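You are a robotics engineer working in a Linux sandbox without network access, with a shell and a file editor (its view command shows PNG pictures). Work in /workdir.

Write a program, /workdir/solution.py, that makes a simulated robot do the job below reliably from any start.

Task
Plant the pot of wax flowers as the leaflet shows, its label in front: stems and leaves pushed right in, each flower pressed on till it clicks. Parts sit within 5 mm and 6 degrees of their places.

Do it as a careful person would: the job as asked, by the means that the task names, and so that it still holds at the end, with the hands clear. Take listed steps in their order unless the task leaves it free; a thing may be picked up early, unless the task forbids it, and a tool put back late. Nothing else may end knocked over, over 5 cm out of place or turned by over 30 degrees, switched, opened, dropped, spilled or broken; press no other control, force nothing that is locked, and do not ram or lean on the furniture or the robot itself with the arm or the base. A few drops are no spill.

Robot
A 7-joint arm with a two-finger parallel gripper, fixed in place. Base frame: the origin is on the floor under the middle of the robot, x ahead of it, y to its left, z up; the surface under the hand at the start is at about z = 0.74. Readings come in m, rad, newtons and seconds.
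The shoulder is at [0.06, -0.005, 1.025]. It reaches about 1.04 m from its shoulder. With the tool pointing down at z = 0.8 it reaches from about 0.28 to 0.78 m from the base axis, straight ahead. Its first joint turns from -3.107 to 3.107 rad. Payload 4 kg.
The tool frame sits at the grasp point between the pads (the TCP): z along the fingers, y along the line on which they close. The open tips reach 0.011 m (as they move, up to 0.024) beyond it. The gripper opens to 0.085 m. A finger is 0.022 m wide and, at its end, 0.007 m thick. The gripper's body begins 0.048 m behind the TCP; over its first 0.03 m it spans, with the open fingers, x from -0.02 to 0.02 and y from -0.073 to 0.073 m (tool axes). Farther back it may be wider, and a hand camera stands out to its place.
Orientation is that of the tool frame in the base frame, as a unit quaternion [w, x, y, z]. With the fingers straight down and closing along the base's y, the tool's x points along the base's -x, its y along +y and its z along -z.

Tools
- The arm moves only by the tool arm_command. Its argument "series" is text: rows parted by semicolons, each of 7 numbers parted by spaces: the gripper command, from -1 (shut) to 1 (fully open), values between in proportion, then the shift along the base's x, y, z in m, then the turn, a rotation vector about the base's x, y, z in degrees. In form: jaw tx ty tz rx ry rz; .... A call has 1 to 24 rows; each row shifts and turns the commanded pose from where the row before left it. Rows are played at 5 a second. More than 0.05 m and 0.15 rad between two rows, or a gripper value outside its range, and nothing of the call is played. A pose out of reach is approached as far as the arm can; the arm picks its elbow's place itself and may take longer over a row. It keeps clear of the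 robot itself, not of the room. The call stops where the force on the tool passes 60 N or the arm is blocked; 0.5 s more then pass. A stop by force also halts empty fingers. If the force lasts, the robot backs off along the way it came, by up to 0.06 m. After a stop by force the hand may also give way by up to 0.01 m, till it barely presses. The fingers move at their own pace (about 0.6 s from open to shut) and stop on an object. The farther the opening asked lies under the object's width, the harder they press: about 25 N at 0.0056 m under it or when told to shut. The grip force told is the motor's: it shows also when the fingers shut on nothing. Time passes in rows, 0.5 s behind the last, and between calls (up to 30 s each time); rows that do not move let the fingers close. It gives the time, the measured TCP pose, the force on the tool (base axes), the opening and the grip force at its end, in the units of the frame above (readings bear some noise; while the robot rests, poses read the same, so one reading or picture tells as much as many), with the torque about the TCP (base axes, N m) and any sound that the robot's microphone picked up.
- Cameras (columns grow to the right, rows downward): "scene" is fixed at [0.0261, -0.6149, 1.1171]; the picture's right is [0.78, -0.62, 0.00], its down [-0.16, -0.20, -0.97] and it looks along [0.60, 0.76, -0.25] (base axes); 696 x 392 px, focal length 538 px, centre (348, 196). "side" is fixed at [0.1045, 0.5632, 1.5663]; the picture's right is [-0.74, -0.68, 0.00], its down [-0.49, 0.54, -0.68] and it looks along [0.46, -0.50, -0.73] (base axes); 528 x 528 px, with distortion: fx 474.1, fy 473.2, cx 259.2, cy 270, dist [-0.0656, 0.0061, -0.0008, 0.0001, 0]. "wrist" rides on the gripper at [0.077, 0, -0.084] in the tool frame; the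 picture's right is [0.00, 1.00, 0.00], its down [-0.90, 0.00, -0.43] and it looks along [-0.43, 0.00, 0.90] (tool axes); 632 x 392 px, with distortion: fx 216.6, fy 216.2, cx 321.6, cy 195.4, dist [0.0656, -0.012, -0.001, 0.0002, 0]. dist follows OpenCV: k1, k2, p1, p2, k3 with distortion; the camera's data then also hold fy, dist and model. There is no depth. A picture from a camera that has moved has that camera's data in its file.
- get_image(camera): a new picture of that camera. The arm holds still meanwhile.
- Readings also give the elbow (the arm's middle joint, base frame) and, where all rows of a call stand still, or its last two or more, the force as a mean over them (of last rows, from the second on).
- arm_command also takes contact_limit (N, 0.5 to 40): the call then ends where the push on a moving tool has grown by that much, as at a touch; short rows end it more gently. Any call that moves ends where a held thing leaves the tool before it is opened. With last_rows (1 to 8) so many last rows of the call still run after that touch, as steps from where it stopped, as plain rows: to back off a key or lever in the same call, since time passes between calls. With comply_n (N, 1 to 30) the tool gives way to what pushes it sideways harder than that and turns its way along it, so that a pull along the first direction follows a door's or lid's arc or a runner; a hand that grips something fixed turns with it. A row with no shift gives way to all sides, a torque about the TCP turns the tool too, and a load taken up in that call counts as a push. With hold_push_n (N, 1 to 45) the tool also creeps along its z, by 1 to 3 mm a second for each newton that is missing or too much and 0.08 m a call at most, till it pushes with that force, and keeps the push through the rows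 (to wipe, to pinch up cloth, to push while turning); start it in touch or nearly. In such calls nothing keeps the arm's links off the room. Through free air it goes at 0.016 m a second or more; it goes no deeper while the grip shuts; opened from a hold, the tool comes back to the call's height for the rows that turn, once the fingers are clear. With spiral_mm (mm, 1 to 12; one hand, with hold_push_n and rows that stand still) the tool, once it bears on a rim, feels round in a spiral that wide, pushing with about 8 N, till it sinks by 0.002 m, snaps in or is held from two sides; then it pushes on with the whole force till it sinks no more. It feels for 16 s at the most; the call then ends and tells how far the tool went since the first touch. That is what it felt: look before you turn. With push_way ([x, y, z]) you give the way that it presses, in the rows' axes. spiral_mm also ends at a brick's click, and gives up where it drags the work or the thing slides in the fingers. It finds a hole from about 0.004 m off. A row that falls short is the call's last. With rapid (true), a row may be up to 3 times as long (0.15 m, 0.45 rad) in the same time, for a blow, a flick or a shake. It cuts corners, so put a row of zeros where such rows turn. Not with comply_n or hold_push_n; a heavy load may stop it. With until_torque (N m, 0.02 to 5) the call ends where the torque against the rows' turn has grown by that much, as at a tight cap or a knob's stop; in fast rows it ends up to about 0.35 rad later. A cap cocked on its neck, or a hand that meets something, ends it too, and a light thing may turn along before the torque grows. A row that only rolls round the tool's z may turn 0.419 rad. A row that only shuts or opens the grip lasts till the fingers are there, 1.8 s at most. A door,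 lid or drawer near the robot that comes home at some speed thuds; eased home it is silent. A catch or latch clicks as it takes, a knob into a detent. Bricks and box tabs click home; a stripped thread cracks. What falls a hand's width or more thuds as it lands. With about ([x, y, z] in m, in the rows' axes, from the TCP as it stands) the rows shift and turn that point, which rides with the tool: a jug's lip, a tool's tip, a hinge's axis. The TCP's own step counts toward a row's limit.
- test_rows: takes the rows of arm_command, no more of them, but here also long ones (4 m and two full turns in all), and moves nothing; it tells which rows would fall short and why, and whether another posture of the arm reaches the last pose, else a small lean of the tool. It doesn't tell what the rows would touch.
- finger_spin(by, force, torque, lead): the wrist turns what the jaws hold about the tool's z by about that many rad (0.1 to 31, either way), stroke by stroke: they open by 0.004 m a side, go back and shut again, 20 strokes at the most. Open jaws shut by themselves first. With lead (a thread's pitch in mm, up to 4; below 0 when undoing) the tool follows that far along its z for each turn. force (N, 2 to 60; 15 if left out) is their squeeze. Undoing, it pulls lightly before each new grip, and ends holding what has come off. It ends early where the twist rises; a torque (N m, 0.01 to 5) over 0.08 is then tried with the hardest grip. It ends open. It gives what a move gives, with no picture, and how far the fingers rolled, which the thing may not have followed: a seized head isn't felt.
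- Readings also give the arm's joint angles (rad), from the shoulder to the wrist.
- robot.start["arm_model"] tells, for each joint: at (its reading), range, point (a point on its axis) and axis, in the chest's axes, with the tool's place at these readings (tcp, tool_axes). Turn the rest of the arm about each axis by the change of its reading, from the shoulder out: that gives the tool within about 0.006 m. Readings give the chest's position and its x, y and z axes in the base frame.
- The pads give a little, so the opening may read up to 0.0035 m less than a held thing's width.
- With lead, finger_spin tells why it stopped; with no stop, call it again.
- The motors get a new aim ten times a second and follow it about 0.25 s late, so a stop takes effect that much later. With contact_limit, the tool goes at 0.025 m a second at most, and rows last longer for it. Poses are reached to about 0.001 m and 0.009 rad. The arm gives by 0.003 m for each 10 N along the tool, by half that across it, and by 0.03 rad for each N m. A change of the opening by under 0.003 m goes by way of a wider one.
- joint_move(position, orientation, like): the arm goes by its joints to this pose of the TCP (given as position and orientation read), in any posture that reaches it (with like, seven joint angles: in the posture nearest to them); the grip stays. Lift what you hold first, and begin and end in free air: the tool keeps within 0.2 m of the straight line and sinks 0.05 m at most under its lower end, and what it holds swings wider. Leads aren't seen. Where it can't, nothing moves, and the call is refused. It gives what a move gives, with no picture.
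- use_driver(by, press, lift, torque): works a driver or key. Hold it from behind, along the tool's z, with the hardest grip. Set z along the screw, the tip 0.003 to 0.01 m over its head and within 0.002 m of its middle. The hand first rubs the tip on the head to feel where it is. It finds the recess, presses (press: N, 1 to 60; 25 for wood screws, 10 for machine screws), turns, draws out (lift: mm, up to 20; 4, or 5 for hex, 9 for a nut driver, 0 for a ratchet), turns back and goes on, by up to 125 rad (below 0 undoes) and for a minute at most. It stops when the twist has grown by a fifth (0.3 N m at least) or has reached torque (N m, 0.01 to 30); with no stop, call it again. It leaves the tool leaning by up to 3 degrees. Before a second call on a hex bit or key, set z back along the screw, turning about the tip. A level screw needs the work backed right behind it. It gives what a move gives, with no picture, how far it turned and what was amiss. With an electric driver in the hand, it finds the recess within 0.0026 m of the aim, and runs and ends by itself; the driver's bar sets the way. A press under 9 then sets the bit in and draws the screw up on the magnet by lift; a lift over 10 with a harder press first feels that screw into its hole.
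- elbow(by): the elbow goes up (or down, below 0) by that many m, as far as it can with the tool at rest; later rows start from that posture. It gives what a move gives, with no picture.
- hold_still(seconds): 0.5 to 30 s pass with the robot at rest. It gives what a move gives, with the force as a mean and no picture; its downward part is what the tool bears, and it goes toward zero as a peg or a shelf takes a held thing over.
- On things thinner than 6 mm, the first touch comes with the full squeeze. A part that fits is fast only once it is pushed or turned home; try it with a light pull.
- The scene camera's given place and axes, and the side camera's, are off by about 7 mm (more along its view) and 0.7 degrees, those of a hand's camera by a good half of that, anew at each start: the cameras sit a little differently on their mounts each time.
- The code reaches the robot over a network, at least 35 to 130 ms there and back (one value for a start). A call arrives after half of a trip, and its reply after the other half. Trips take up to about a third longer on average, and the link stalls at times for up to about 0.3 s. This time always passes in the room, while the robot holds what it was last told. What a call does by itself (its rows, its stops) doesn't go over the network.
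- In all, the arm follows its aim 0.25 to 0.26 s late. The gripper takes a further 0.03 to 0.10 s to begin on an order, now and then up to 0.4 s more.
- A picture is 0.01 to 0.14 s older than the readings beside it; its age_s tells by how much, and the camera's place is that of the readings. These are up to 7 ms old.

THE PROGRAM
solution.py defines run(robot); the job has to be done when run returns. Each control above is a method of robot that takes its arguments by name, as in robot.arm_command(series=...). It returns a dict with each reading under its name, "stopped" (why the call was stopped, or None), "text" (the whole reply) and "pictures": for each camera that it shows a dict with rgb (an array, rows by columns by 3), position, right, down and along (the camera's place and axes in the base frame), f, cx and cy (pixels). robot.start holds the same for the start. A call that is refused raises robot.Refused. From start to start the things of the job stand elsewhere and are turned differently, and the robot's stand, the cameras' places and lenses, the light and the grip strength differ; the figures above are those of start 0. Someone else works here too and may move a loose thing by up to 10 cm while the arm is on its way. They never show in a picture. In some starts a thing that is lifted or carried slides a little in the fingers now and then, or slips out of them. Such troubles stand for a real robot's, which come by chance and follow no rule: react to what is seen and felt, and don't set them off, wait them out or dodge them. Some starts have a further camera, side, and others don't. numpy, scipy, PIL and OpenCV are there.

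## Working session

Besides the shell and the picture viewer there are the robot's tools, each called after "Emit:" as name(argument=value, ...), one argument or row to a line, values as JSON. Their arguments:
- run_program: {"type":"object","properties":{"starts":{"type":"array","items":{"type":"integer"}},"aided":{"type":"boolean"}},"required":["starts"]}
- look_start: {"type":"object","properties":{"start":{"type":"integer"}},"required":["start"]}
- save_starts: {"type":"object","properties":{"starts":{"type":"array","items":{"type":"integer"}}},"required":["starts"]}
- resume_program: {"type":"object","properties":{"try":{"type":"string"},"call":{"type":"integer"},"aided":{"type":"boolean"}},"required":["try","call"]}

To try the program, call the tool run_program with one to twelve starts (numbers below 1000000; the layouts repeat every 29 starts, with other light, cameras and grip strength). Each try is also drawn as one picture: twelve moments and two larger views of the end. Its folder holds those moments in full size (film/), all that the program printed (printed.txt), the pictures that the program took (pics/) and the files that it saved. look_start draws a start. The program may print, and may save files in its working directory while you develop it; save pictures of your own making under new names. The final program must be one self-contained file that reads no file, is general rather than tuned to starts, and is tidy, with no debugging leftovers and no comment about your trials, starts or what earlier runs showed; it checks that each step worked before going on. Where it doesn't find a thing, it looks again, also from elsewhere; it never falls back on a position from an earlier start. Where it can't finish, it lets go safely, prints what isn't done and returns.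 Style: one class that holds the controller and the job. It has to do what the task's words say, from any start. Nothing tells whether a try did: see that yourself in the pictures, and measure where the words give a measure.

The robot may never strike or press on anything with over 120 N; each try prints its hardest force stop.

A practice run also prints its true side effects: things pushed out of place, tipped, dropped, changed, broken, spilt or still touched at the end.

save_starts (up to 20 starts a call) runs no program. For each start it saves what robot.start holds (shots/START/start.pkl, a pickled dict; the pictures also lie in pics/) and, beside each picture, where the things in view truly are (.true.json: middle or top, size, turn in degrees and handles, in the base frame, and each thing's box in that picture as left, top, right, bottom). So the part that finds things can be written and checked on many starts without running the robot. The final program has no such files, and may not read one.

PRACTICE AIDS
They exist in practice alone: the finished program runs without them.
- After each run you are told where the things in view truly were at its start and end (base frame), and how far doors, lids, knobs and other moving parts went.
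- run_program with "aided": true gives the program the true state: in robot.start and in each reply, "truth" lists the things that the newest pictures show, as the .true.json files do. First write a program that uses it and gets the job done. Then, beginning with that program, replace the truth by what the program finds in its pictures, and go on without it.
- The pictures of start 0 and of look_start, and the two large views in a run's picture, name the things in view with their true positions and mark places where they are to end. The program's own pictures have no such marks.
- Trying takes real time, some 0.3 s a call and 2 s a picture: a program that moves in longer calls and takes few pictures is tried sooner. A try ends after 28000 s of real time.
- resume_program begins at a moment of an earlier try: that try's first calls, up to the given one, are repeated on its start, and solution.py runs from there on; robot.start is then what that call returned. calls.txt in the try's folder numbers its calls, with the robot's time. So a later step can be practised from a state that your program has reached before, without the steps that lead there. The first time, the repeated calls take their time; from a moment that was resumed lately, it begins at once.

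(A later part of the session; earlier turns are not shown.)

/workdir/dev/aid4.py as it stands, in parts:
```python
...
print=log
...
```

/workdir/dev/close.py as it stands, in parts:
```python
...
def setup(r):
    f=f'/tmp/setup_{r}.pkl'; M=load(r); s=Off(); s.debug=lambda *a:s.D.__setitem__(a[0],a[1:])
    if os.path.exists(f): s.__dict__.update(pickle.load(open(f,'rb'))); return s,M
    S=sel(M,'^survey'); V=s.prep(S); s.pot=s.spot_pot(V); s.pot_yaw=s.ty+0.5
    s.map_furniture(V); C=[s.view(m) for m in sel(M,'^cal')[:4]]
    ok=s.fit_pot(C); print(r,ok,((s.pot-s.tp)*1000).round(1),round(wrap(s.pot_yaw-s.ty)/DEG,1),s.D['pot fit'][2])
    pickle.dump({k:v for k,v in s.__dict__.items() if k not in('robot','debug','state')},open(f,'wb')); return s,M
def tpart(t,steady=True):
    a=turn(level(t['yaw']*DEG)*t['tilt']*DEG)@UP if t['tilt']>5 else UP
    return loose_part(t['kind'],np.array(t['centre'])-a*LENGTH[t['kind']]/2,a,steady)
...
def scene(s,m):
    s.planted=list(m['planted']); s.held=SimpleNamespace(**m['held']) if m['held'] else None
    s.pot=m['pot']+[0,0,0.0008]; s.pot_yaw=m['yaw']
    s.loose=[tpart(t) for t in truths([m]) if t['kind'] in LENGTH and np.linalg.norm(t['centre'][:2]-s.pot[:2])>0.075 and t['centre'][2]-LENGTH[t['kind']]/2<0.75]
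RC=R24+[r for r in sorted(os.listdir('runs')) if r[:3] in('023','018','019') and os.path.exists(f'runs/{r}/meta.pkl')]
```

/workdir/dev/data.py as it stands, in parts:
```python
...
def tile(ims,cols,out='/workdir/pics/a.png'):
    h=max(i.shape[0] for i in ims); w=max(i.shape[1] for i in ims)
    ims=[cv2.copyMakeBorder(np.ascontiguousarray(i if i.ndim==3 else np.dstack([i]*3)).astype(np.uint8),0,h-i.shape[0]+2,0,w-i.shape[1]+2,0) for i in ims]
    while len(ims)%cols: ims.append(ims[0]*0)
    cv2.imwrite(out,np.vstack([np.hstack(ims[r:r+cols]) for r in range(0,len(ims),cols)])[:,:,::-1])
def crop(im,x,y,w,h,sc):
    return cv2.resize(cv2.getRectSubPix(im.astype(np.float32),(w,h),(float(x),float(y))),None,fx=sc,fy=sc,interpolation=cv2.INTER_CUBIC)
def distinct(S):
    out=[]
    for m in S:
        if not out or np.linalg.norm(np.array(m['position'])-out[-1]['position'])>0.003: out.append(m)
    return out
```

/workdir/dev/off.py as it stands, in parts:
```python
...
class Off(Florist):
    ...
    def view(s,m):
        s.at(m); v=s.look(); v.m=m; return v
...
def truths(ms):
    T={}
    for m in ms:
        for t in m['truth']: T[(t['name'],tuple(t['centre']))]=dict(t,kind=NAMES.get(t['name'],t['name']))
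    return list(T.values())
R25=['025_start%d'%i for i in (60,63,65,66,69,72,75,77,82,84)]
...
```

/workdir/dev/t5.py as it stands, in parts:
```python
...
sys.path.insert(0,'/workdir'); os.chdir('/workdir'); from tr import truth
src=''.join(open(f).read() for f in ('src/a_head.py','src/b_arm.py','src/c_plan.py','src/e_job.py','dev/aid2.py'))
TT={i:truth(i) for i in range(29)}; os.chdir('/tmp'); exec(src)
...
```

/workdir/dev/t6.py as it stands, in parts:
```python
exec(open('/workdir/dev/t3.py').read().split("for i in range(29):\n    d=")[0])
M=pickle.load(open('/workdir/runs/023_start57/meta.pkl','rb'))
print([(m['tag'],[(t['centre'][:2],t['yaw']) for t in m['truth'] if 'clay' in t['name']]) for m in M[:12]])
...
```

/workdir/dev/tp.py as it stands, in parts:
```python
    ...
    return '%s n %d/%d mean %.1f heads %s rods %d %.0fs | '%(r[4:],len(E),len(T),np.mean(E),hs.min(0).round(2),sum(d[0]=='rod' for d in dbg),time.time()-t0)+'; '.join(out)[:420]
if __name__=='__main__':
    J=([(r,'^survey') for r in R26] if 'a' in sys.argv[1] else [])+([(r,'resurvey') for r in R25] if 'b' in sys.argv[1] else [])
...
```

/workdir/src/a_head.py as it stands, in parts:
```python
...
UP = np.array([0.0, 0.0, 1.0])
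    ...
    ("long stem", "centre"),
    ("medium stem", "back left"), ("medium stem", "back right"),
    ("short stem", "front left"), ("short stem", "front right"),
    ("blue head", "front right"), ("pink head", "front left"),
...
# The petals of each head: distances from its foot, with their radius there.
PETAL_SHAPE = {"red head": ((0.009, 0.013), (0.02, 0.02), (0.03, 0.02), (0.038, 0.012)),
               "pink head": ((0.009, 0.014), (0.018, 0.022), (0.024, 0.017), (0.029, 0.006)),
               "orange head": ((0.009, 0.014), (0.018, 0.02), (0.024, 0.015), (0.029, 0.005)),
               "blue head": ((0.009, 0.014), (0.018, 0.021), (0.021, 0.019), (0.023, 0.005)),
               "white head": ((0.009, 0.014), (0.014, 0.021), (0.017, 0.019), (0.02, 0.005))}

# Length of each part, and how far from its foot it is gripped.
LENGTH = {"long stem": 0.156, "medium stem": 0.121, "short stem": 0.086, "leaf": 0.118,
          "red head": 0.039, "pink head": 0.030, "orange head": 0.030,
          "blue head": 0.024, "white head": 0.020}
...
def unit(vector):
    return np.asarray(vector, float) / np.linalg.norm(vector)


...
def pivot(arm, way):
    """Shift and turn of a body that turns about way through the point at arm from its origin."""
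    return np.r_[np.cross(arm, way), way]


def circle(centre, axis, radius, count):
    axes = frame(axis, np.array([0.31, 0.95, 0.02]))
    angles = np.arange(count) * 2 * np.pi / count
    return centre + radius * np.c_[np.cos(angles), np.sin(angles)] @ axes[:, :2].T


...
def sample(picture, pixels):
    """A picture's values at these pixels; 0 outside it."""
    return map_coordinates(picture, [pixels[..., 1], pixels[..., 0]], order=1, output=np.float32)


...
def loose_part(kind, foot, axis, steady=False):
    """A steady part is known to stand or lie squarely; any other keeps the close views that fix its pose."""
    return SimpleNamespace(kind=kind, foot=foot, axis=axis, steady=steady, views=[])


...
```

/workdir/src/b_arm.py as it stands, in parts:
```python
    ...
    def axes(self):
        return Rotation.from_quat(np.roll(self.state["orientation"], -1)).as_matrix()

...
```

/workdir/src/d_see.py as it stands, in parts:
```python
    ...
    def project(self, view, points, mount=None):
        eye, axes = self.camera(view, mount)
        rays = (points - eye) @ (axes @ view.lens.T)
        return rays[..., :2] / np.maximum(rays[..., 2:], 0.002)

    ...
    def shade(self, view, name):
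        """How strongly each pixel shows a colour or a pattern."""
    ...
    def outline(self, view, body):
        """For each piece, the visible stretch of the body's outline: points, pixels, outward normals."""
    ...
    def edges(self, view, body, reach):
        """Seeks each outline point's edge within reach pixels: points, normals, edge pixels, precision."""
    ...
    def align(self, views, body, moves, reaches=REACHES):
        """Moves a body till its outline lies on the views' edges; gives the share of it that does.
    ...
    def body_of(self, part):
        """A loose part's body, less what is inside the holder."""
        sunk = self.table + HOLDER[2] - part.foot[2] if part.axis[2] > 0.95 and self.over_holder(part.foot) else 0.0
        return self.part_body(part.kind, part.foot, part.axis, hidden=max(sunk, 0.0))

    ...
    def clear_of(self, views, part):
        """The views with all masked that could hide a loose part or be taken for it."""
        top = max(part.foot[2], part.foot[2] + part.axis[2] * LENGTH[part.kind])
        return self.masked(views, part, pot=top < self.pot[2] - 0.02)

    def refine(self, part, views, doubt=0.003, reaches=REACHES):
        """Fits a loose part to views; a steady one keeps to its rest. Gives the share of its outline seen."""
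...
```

View /workdir/pics/a.png

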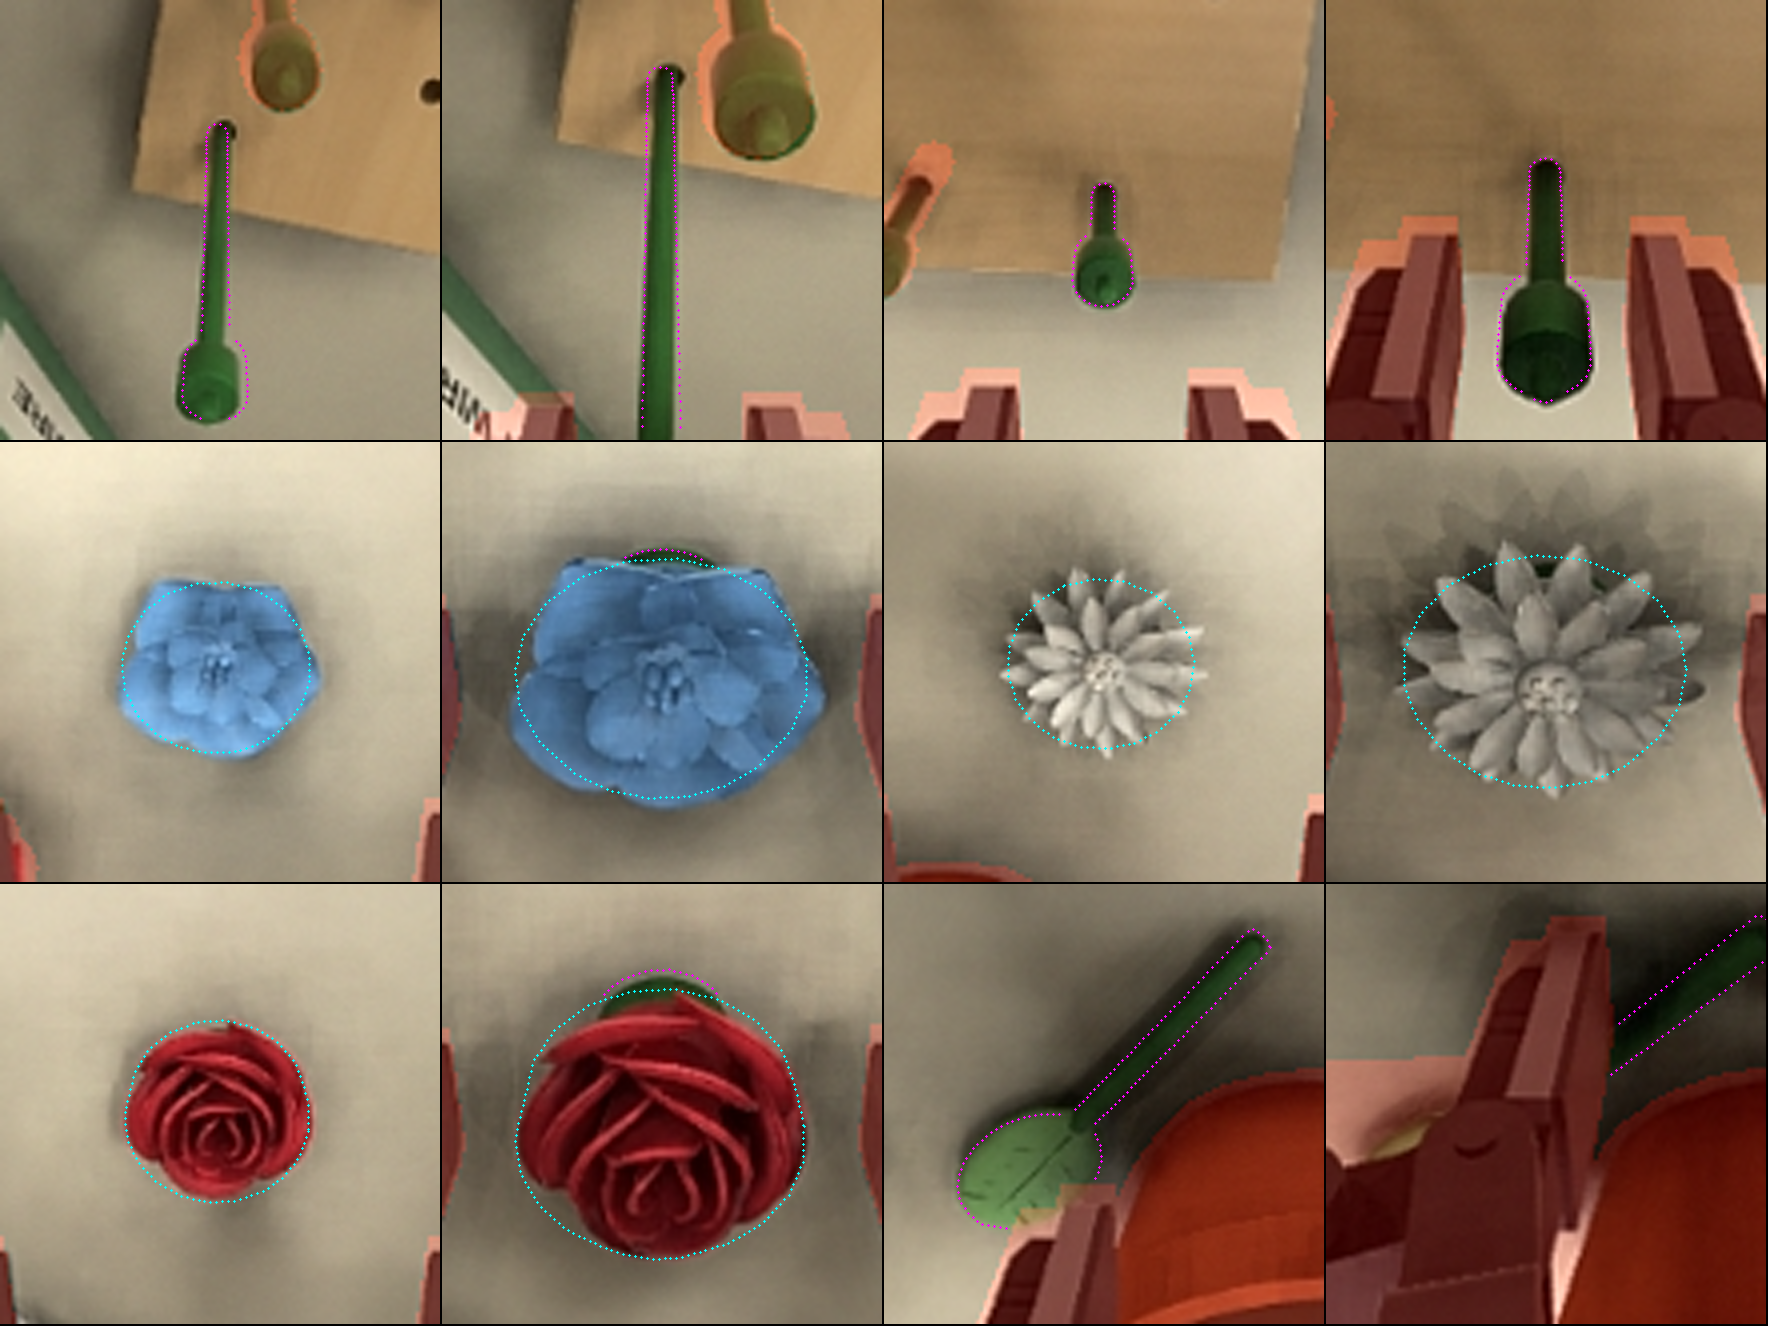

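```bash
cd /workdir && cat > dev/shape.py <<'E'
exec(open('dev/close.py').read())
from scipy.optimize import least_squares
RUNS=[r for r in RC if r not in('018_start0','023_start57')]+R25
def samples(kinds,maxd=0.27):
    out={k:[] for k in kinds}
    for r in RUNS:
        s,M=setup(r)
        for m in M:
            if 'survey' in m['tag'] or m['pot'] is None: continue
            for t in truths([m]):
                if t['kind'] in kinds and t['tilt']<1 and np.linalg.norm(np.array(t['centre'])-m['position'])<maxd and t['centre'][2]-LENGTH[t['kind']]/2<0.7475 and not(m['held'] and m['held']['kind']==t['kind']):
                    if len(out[t['kind']]) and out[t['kind']][-1][0] is s and np.linalg.norm(out[t['kind']][-1][1].eye-m['position'])<0.02: continue
                    p=tpart(t); p.foot[2]=0.74+0.006*('stem' in p.kind); scene(s,m); s.loose=[o for o in s.loose if np.linalg.norm(o.foot-p.foot)>0.012]+[p]; v=s.clear_of([s.view(m)],p)[0]
                    if sample(v.free,s.project(v,np.array([t['centre']])))[0]>.9:
                        for n in('green',t['kind']) if 'head' in t['kind'] else ('green',): s.shade(v,n)
                        v.rgb=None; v.maps={k:x for k,x in v.maps.items()}; out[t['kind']].append((s,v,p))
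    return out
if __name__=='__main__':
  for k in sys.argv[1:]:
    k+=' head'; S=samples([k])[k]; S=S[::max(1,len(S)//70)]; x0=np.array(PETAL_SHAPE[k]).ravel()*1000; x=x0.copy()
    for it in range(4):
        PETAL_SHAPE[k]=x.reshape(-1,2)/1000; E=[]
        for s,v,p in S:
            b=s.body_of(p); b.pieces=b.pieces[1:]
            for pts,n,px,sl,su in s.edges(v,b,3): E.append((s,v,p,n,px,su,np.linalg.norm(v.eye-p.foot)/216*1000))
        def res(x):
            P=np.vstack([circle(UP*h,UP,r,24) for h,r in x.reshape(-1,2)/1000])
            return np.concatenate([((s.project(v,p.foot+P)@n.T).max(0)-(px*n).sum(1))*su*sc for s,v,p,n,px,su,sc in E]+[(x-x0)*0.7])
        o=least_squares(res,x,loss='soft_l1',f_scale=1,max_nfev=8,diff_step=0.01); x=o.x
    PETAL_SHAPE[k]=x.reshape(-1,2)/1000; er=[]
    for s,v,p in S:
        q=loose_part(k,p.foot,p.axis,True); su=s.refine(q,[v]); d=unit((p.foot-v.eye)*[1,1,0]); er.append([(q.foot-p.foot)@d*1000,np.cross(d,q.foot-p.foot)[2]*1000,su])
    print(k,len(S),x.round(1),'rms %.2f'%np.sqrt((o.fun**2).mean()),np.mean(er,0).round(2),np.std(er,0).round(2))
E
(OMP_NUM_THREADS=1 python3 -W ignore dev/shape.py red pink white | grep head; OMP_NUM_THREADS=1 python3 -W ignore dev/shape.py blue orange | grep head)
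```

```text
red head 70 [ 9.2 11.2 26.8 19.5 25.  19.9 34.7 13.9] rms 1.03 [0.69 0.26 0.89] [0.93 0.46 0.04]
pink head 87 [10.1 16.9 16.8 21.  20.2 20.  27.7  6.8] rms 1.82 [0.13 0.15 0.91] [0.87 0.57 0.05]
white head 108 [11.  13.  15.  22.9 18.8 18.3 20.   5. ] rms 2.76 [-0.01 -0.04  0.79] [1.32 0.99 0.12]
blue head 105 [ 9.6 14.4 20.4 21.5 21.1 21.4 23.   5. ] rms 1.70 [0.41 0.16 0.91] [0.82 0.83 0.05]
orange head 71 [12.4 17.2 17.2 19.3 22.  16.1 30.   3.2] rms 2.07 [0.63 0.19 0.85] [1.02 0.6  0.07]
```

```bash
cd /workdir && python3 - <<'E'
p='src/a_head.py'; s=open(p).read()
a=s.index('PETAL_SHAPE = '); b=s.index('# Length of each part')
s=s[:a]+'''PETAL_SHAPE = {"red head": ((0.009, 0.011), (0.026, 0.02), (0.035, 0.014)),
               "pink head": ((0.01, 0.0165), (0.017, 0.021), (0.02, 0.02), (0.028, 0.007)),
               "orange head": ((0.012, 0.017), (0.017, 0.0195), (0.022, 0.016), (0.03, 0.003)),
               "blue head": ((0.0095, 0.0145), (0.0205, 0.0215), (0.023, 0.005)),
               "white head": ((0.011, 0.013), (0.015, 0.023), (0.019, 0.018))}

'''+s[b:]
open(p,'w').write(s)
E
cat > /tmp/sh2.py <<'E'
src=open('dev/shape.py').read(); exec(src[:src.index("if __name__")])
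D=samples(['short stem','medium stem'],0.22); S=D['short stem']+D['medium stem']; print(len(S)); S=S[::max(1,len(S)//90)]
x0=np.array([3,19,12,6.5,0,2.2,6.]); x=x0.copy()
def pieces(x,L):
    r,c0,c1,R,t,pr,pl=x/1000; top=L-0.006
    return [np.vstack([circle(UP*h,UP,q,20) for h,q in pr_]) for pr_ in (((0.026,r),(top,r)),((top-c0,r),(top-c1,R),(top+t,R)),((top,pr),(top+pl,pr)))]
for it in range(5):
    E=[]
    for s,v,p in S:
        b=s.body_of(p)
        for pc,P in zip(b.pieces,pieces(x,LENGTH[p.kind])): pc.points=P
        b.axes=np.eye(3); s.align([v],b,[np.cross(UP,unit((v.eye-p.foot)*[1,1,0]))*0.001],(2,1))
        idx=[[i for i,q in enumerate(b.pieces) if q is o[0]][0] for o in s.outline(v,b)]
        for i,(pts,n,px,sl,su) in zip(idx,s.edges(v,b,1.5)): E.append((s,v,b.place,p.kind,i,n,px,su,np.linalg.norm(v.eye-p.foot-UP*.08)/216*1000))
    def res(x):
        P={k:pieces(x,LENGTH[k]) for k in D}
        return np.concatenate([((s.project(v,f+P[k][i])@n.T).max(0)-(px*n).sum(1))*su*sc for s,v,f,k,i,n,px,su,sc in E]+[(x-x0)*0.3])
    o=least_squares(res,x+1e-3,loss='soft_l1',f_scale=.4,max_nfev=8); x=o.x; print(x.round(2),np.sqrt((o.fun**2).mean()))
E
OMP_NUM_THREADS=1 python3 -W ignore /tmp/sh2.py; python3 - <<'E'
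import os; os.chdir('/workdir')
exec(open('dev/close.py').read())
s,M=setup('024_start44'); m=sel(M,'hold leaf')[-1]; m2=sel(M,'hold leaf')[1]; m3=sel(M,'track leaf')[4]
tile([crop(rgb(m)*1.6,300,165,130,100,5).clip(0,255),crop(rgb(m2)*1.6,320,190,130,100,5).clip(0,255),crop(rgb(m3)*1.6,320,230,130,100,5).clip(0,255)],3)
E
```

```text
286
[ 2.45 17.29  9.84  6.06  0.78  2.03  6.1 ] 0.5444650952461396
[ 2.48 16.97  9.66  6.04  0.81  1.9   6.23] 0.4155155462199599
[ 2.49 16.91  9.61  6.05  0.82  1.84  6.29] 0.415612788542431
[ 2.49 16.89  9.6   6.05  0.82  1.84  6.31] 0.4177006232427941
[ 2.49 16.89  9.6   6.05  0.83  1.84  6.32] 0.4179108502540613
```

View /workdir/pics/a.png

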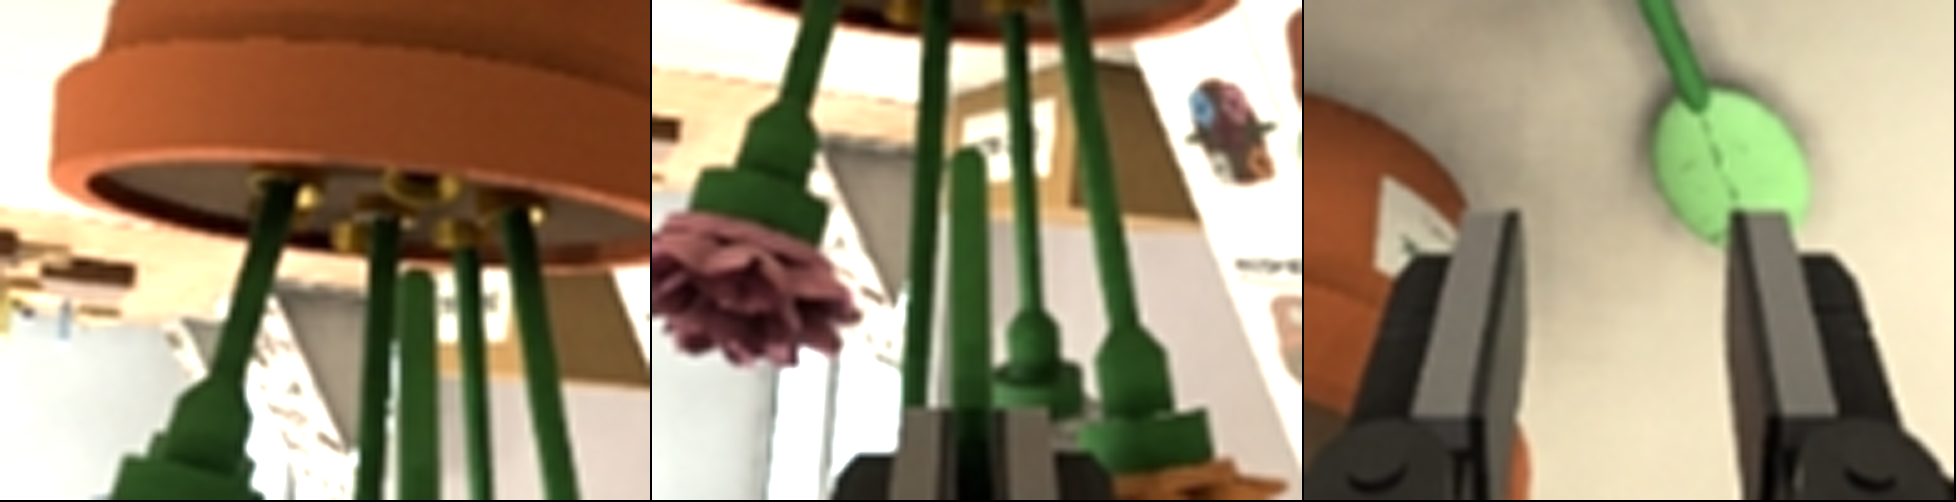

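```bash
cd /workdir && cat > /tmp/sh3.py <<'E'
exec(open('dev/close.py').read())
from scipy.optimize import least_squares
S=[]
for r in [r for r in RC if r not in('018_start0','023_start57')]+R25:
    s,M=setup(r); last=None
    for m in M:
        if 'survey' in m['tag'] or m['pot'] is None or (m['held'] and m['held']['kind']=='leaf'): continue
        for t in truths([m]):
            if t['kind']=='leaf' and t['tilt']==90 and t['centre'][2]<0.746 and np.linalg.norm(np.array(t['centre'])-m['position'])<0.25 and (last is None or np.linalg.norm(last-m['position'])>0.03):
                last=np.array(m['position']); p=tpart(t); scene(s,m); s.loose=[o for o in s.loose if np.linalg.norm(o.foot-p.foot)>0.012]+[p]; v=s.clear_of([s.view(m)],p)[0]; s.shade(v,'green'); v.rgb=None; S.append((s,v,p))
print(len(S)); S=S[::max(1,len(S)//80)]
x0=np.array([3,0,93,16,5,25.]); x=x0.copy(); ball=np.vstack([circle(np.zeros(3),w,1.0,24) for w in np.eye(3)])
def pieces(x):
    r,f,c,a,b,l=x/1000
    return [np.vstack([circle(UP*f,UP,r,20),circle(UP*c,UP,r,20)]),ball*[a,b,l]+UP*c]
for it in range(4):
    E=[]
    for s,v,p in S:
        b=s.body_of(p)
        for pc,P in zip(b.pieces,pieces(x)): pc.points=P
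        su_=s.align([v],b,[b.axes[:,0]*0.001,pivot(p.axis*.059,UP)*0.01],(2,1))
        idx=[[i for i,q in enumerate(b.pieces) if q is o[0]][0] for o in s.outline(v,b)]
        for i,(pts,n,px,sl,su) in zip(idx,s.edges(v,b,2.5)): E.append((s,v,b.place,b.axes,i,n,px,su,np.linalg.norm(v.eye-p.foot-p.axis*.06)/216*1000))
    def res(x):
        P=pieces(x)
        return np.concatenate([((s.project(v,f+P[i]@A.T)@n.T).max(0)-(px*n).sum(1))*su*sc for s,v,f,A,i,n,px,su,sc in E]+[(x-x0)*0.3])
    o=least_squares(res,x+1e-3,loss='soft_l1',f_scale=.4,max_nfev=8); x=o.x; print(x.round(2),np.sqrt((o.fun**2).mean()),np.mean(np.concatenate([e[7] for e in E])))
E
OMP_NUM_THREADS=1 python3 -W ignore /tmp/sh3.py
```

```text
237
[ 2.74  1.42 92.22 16.14  4.84 26.05] 0.6625163454403431 0.8384168
[ 2.76  1.48 92.14 16.17  4.81 26.17] 0.6118830398002001 0.83933246
[ 2.76  1.49 92.13 16.18  4.81 26.17] 0.6078706929374295 0.8389218
[ 2.76  1.5  92.13 16.18  4.81 26.17] 0.60520486362713 0.8387415
```

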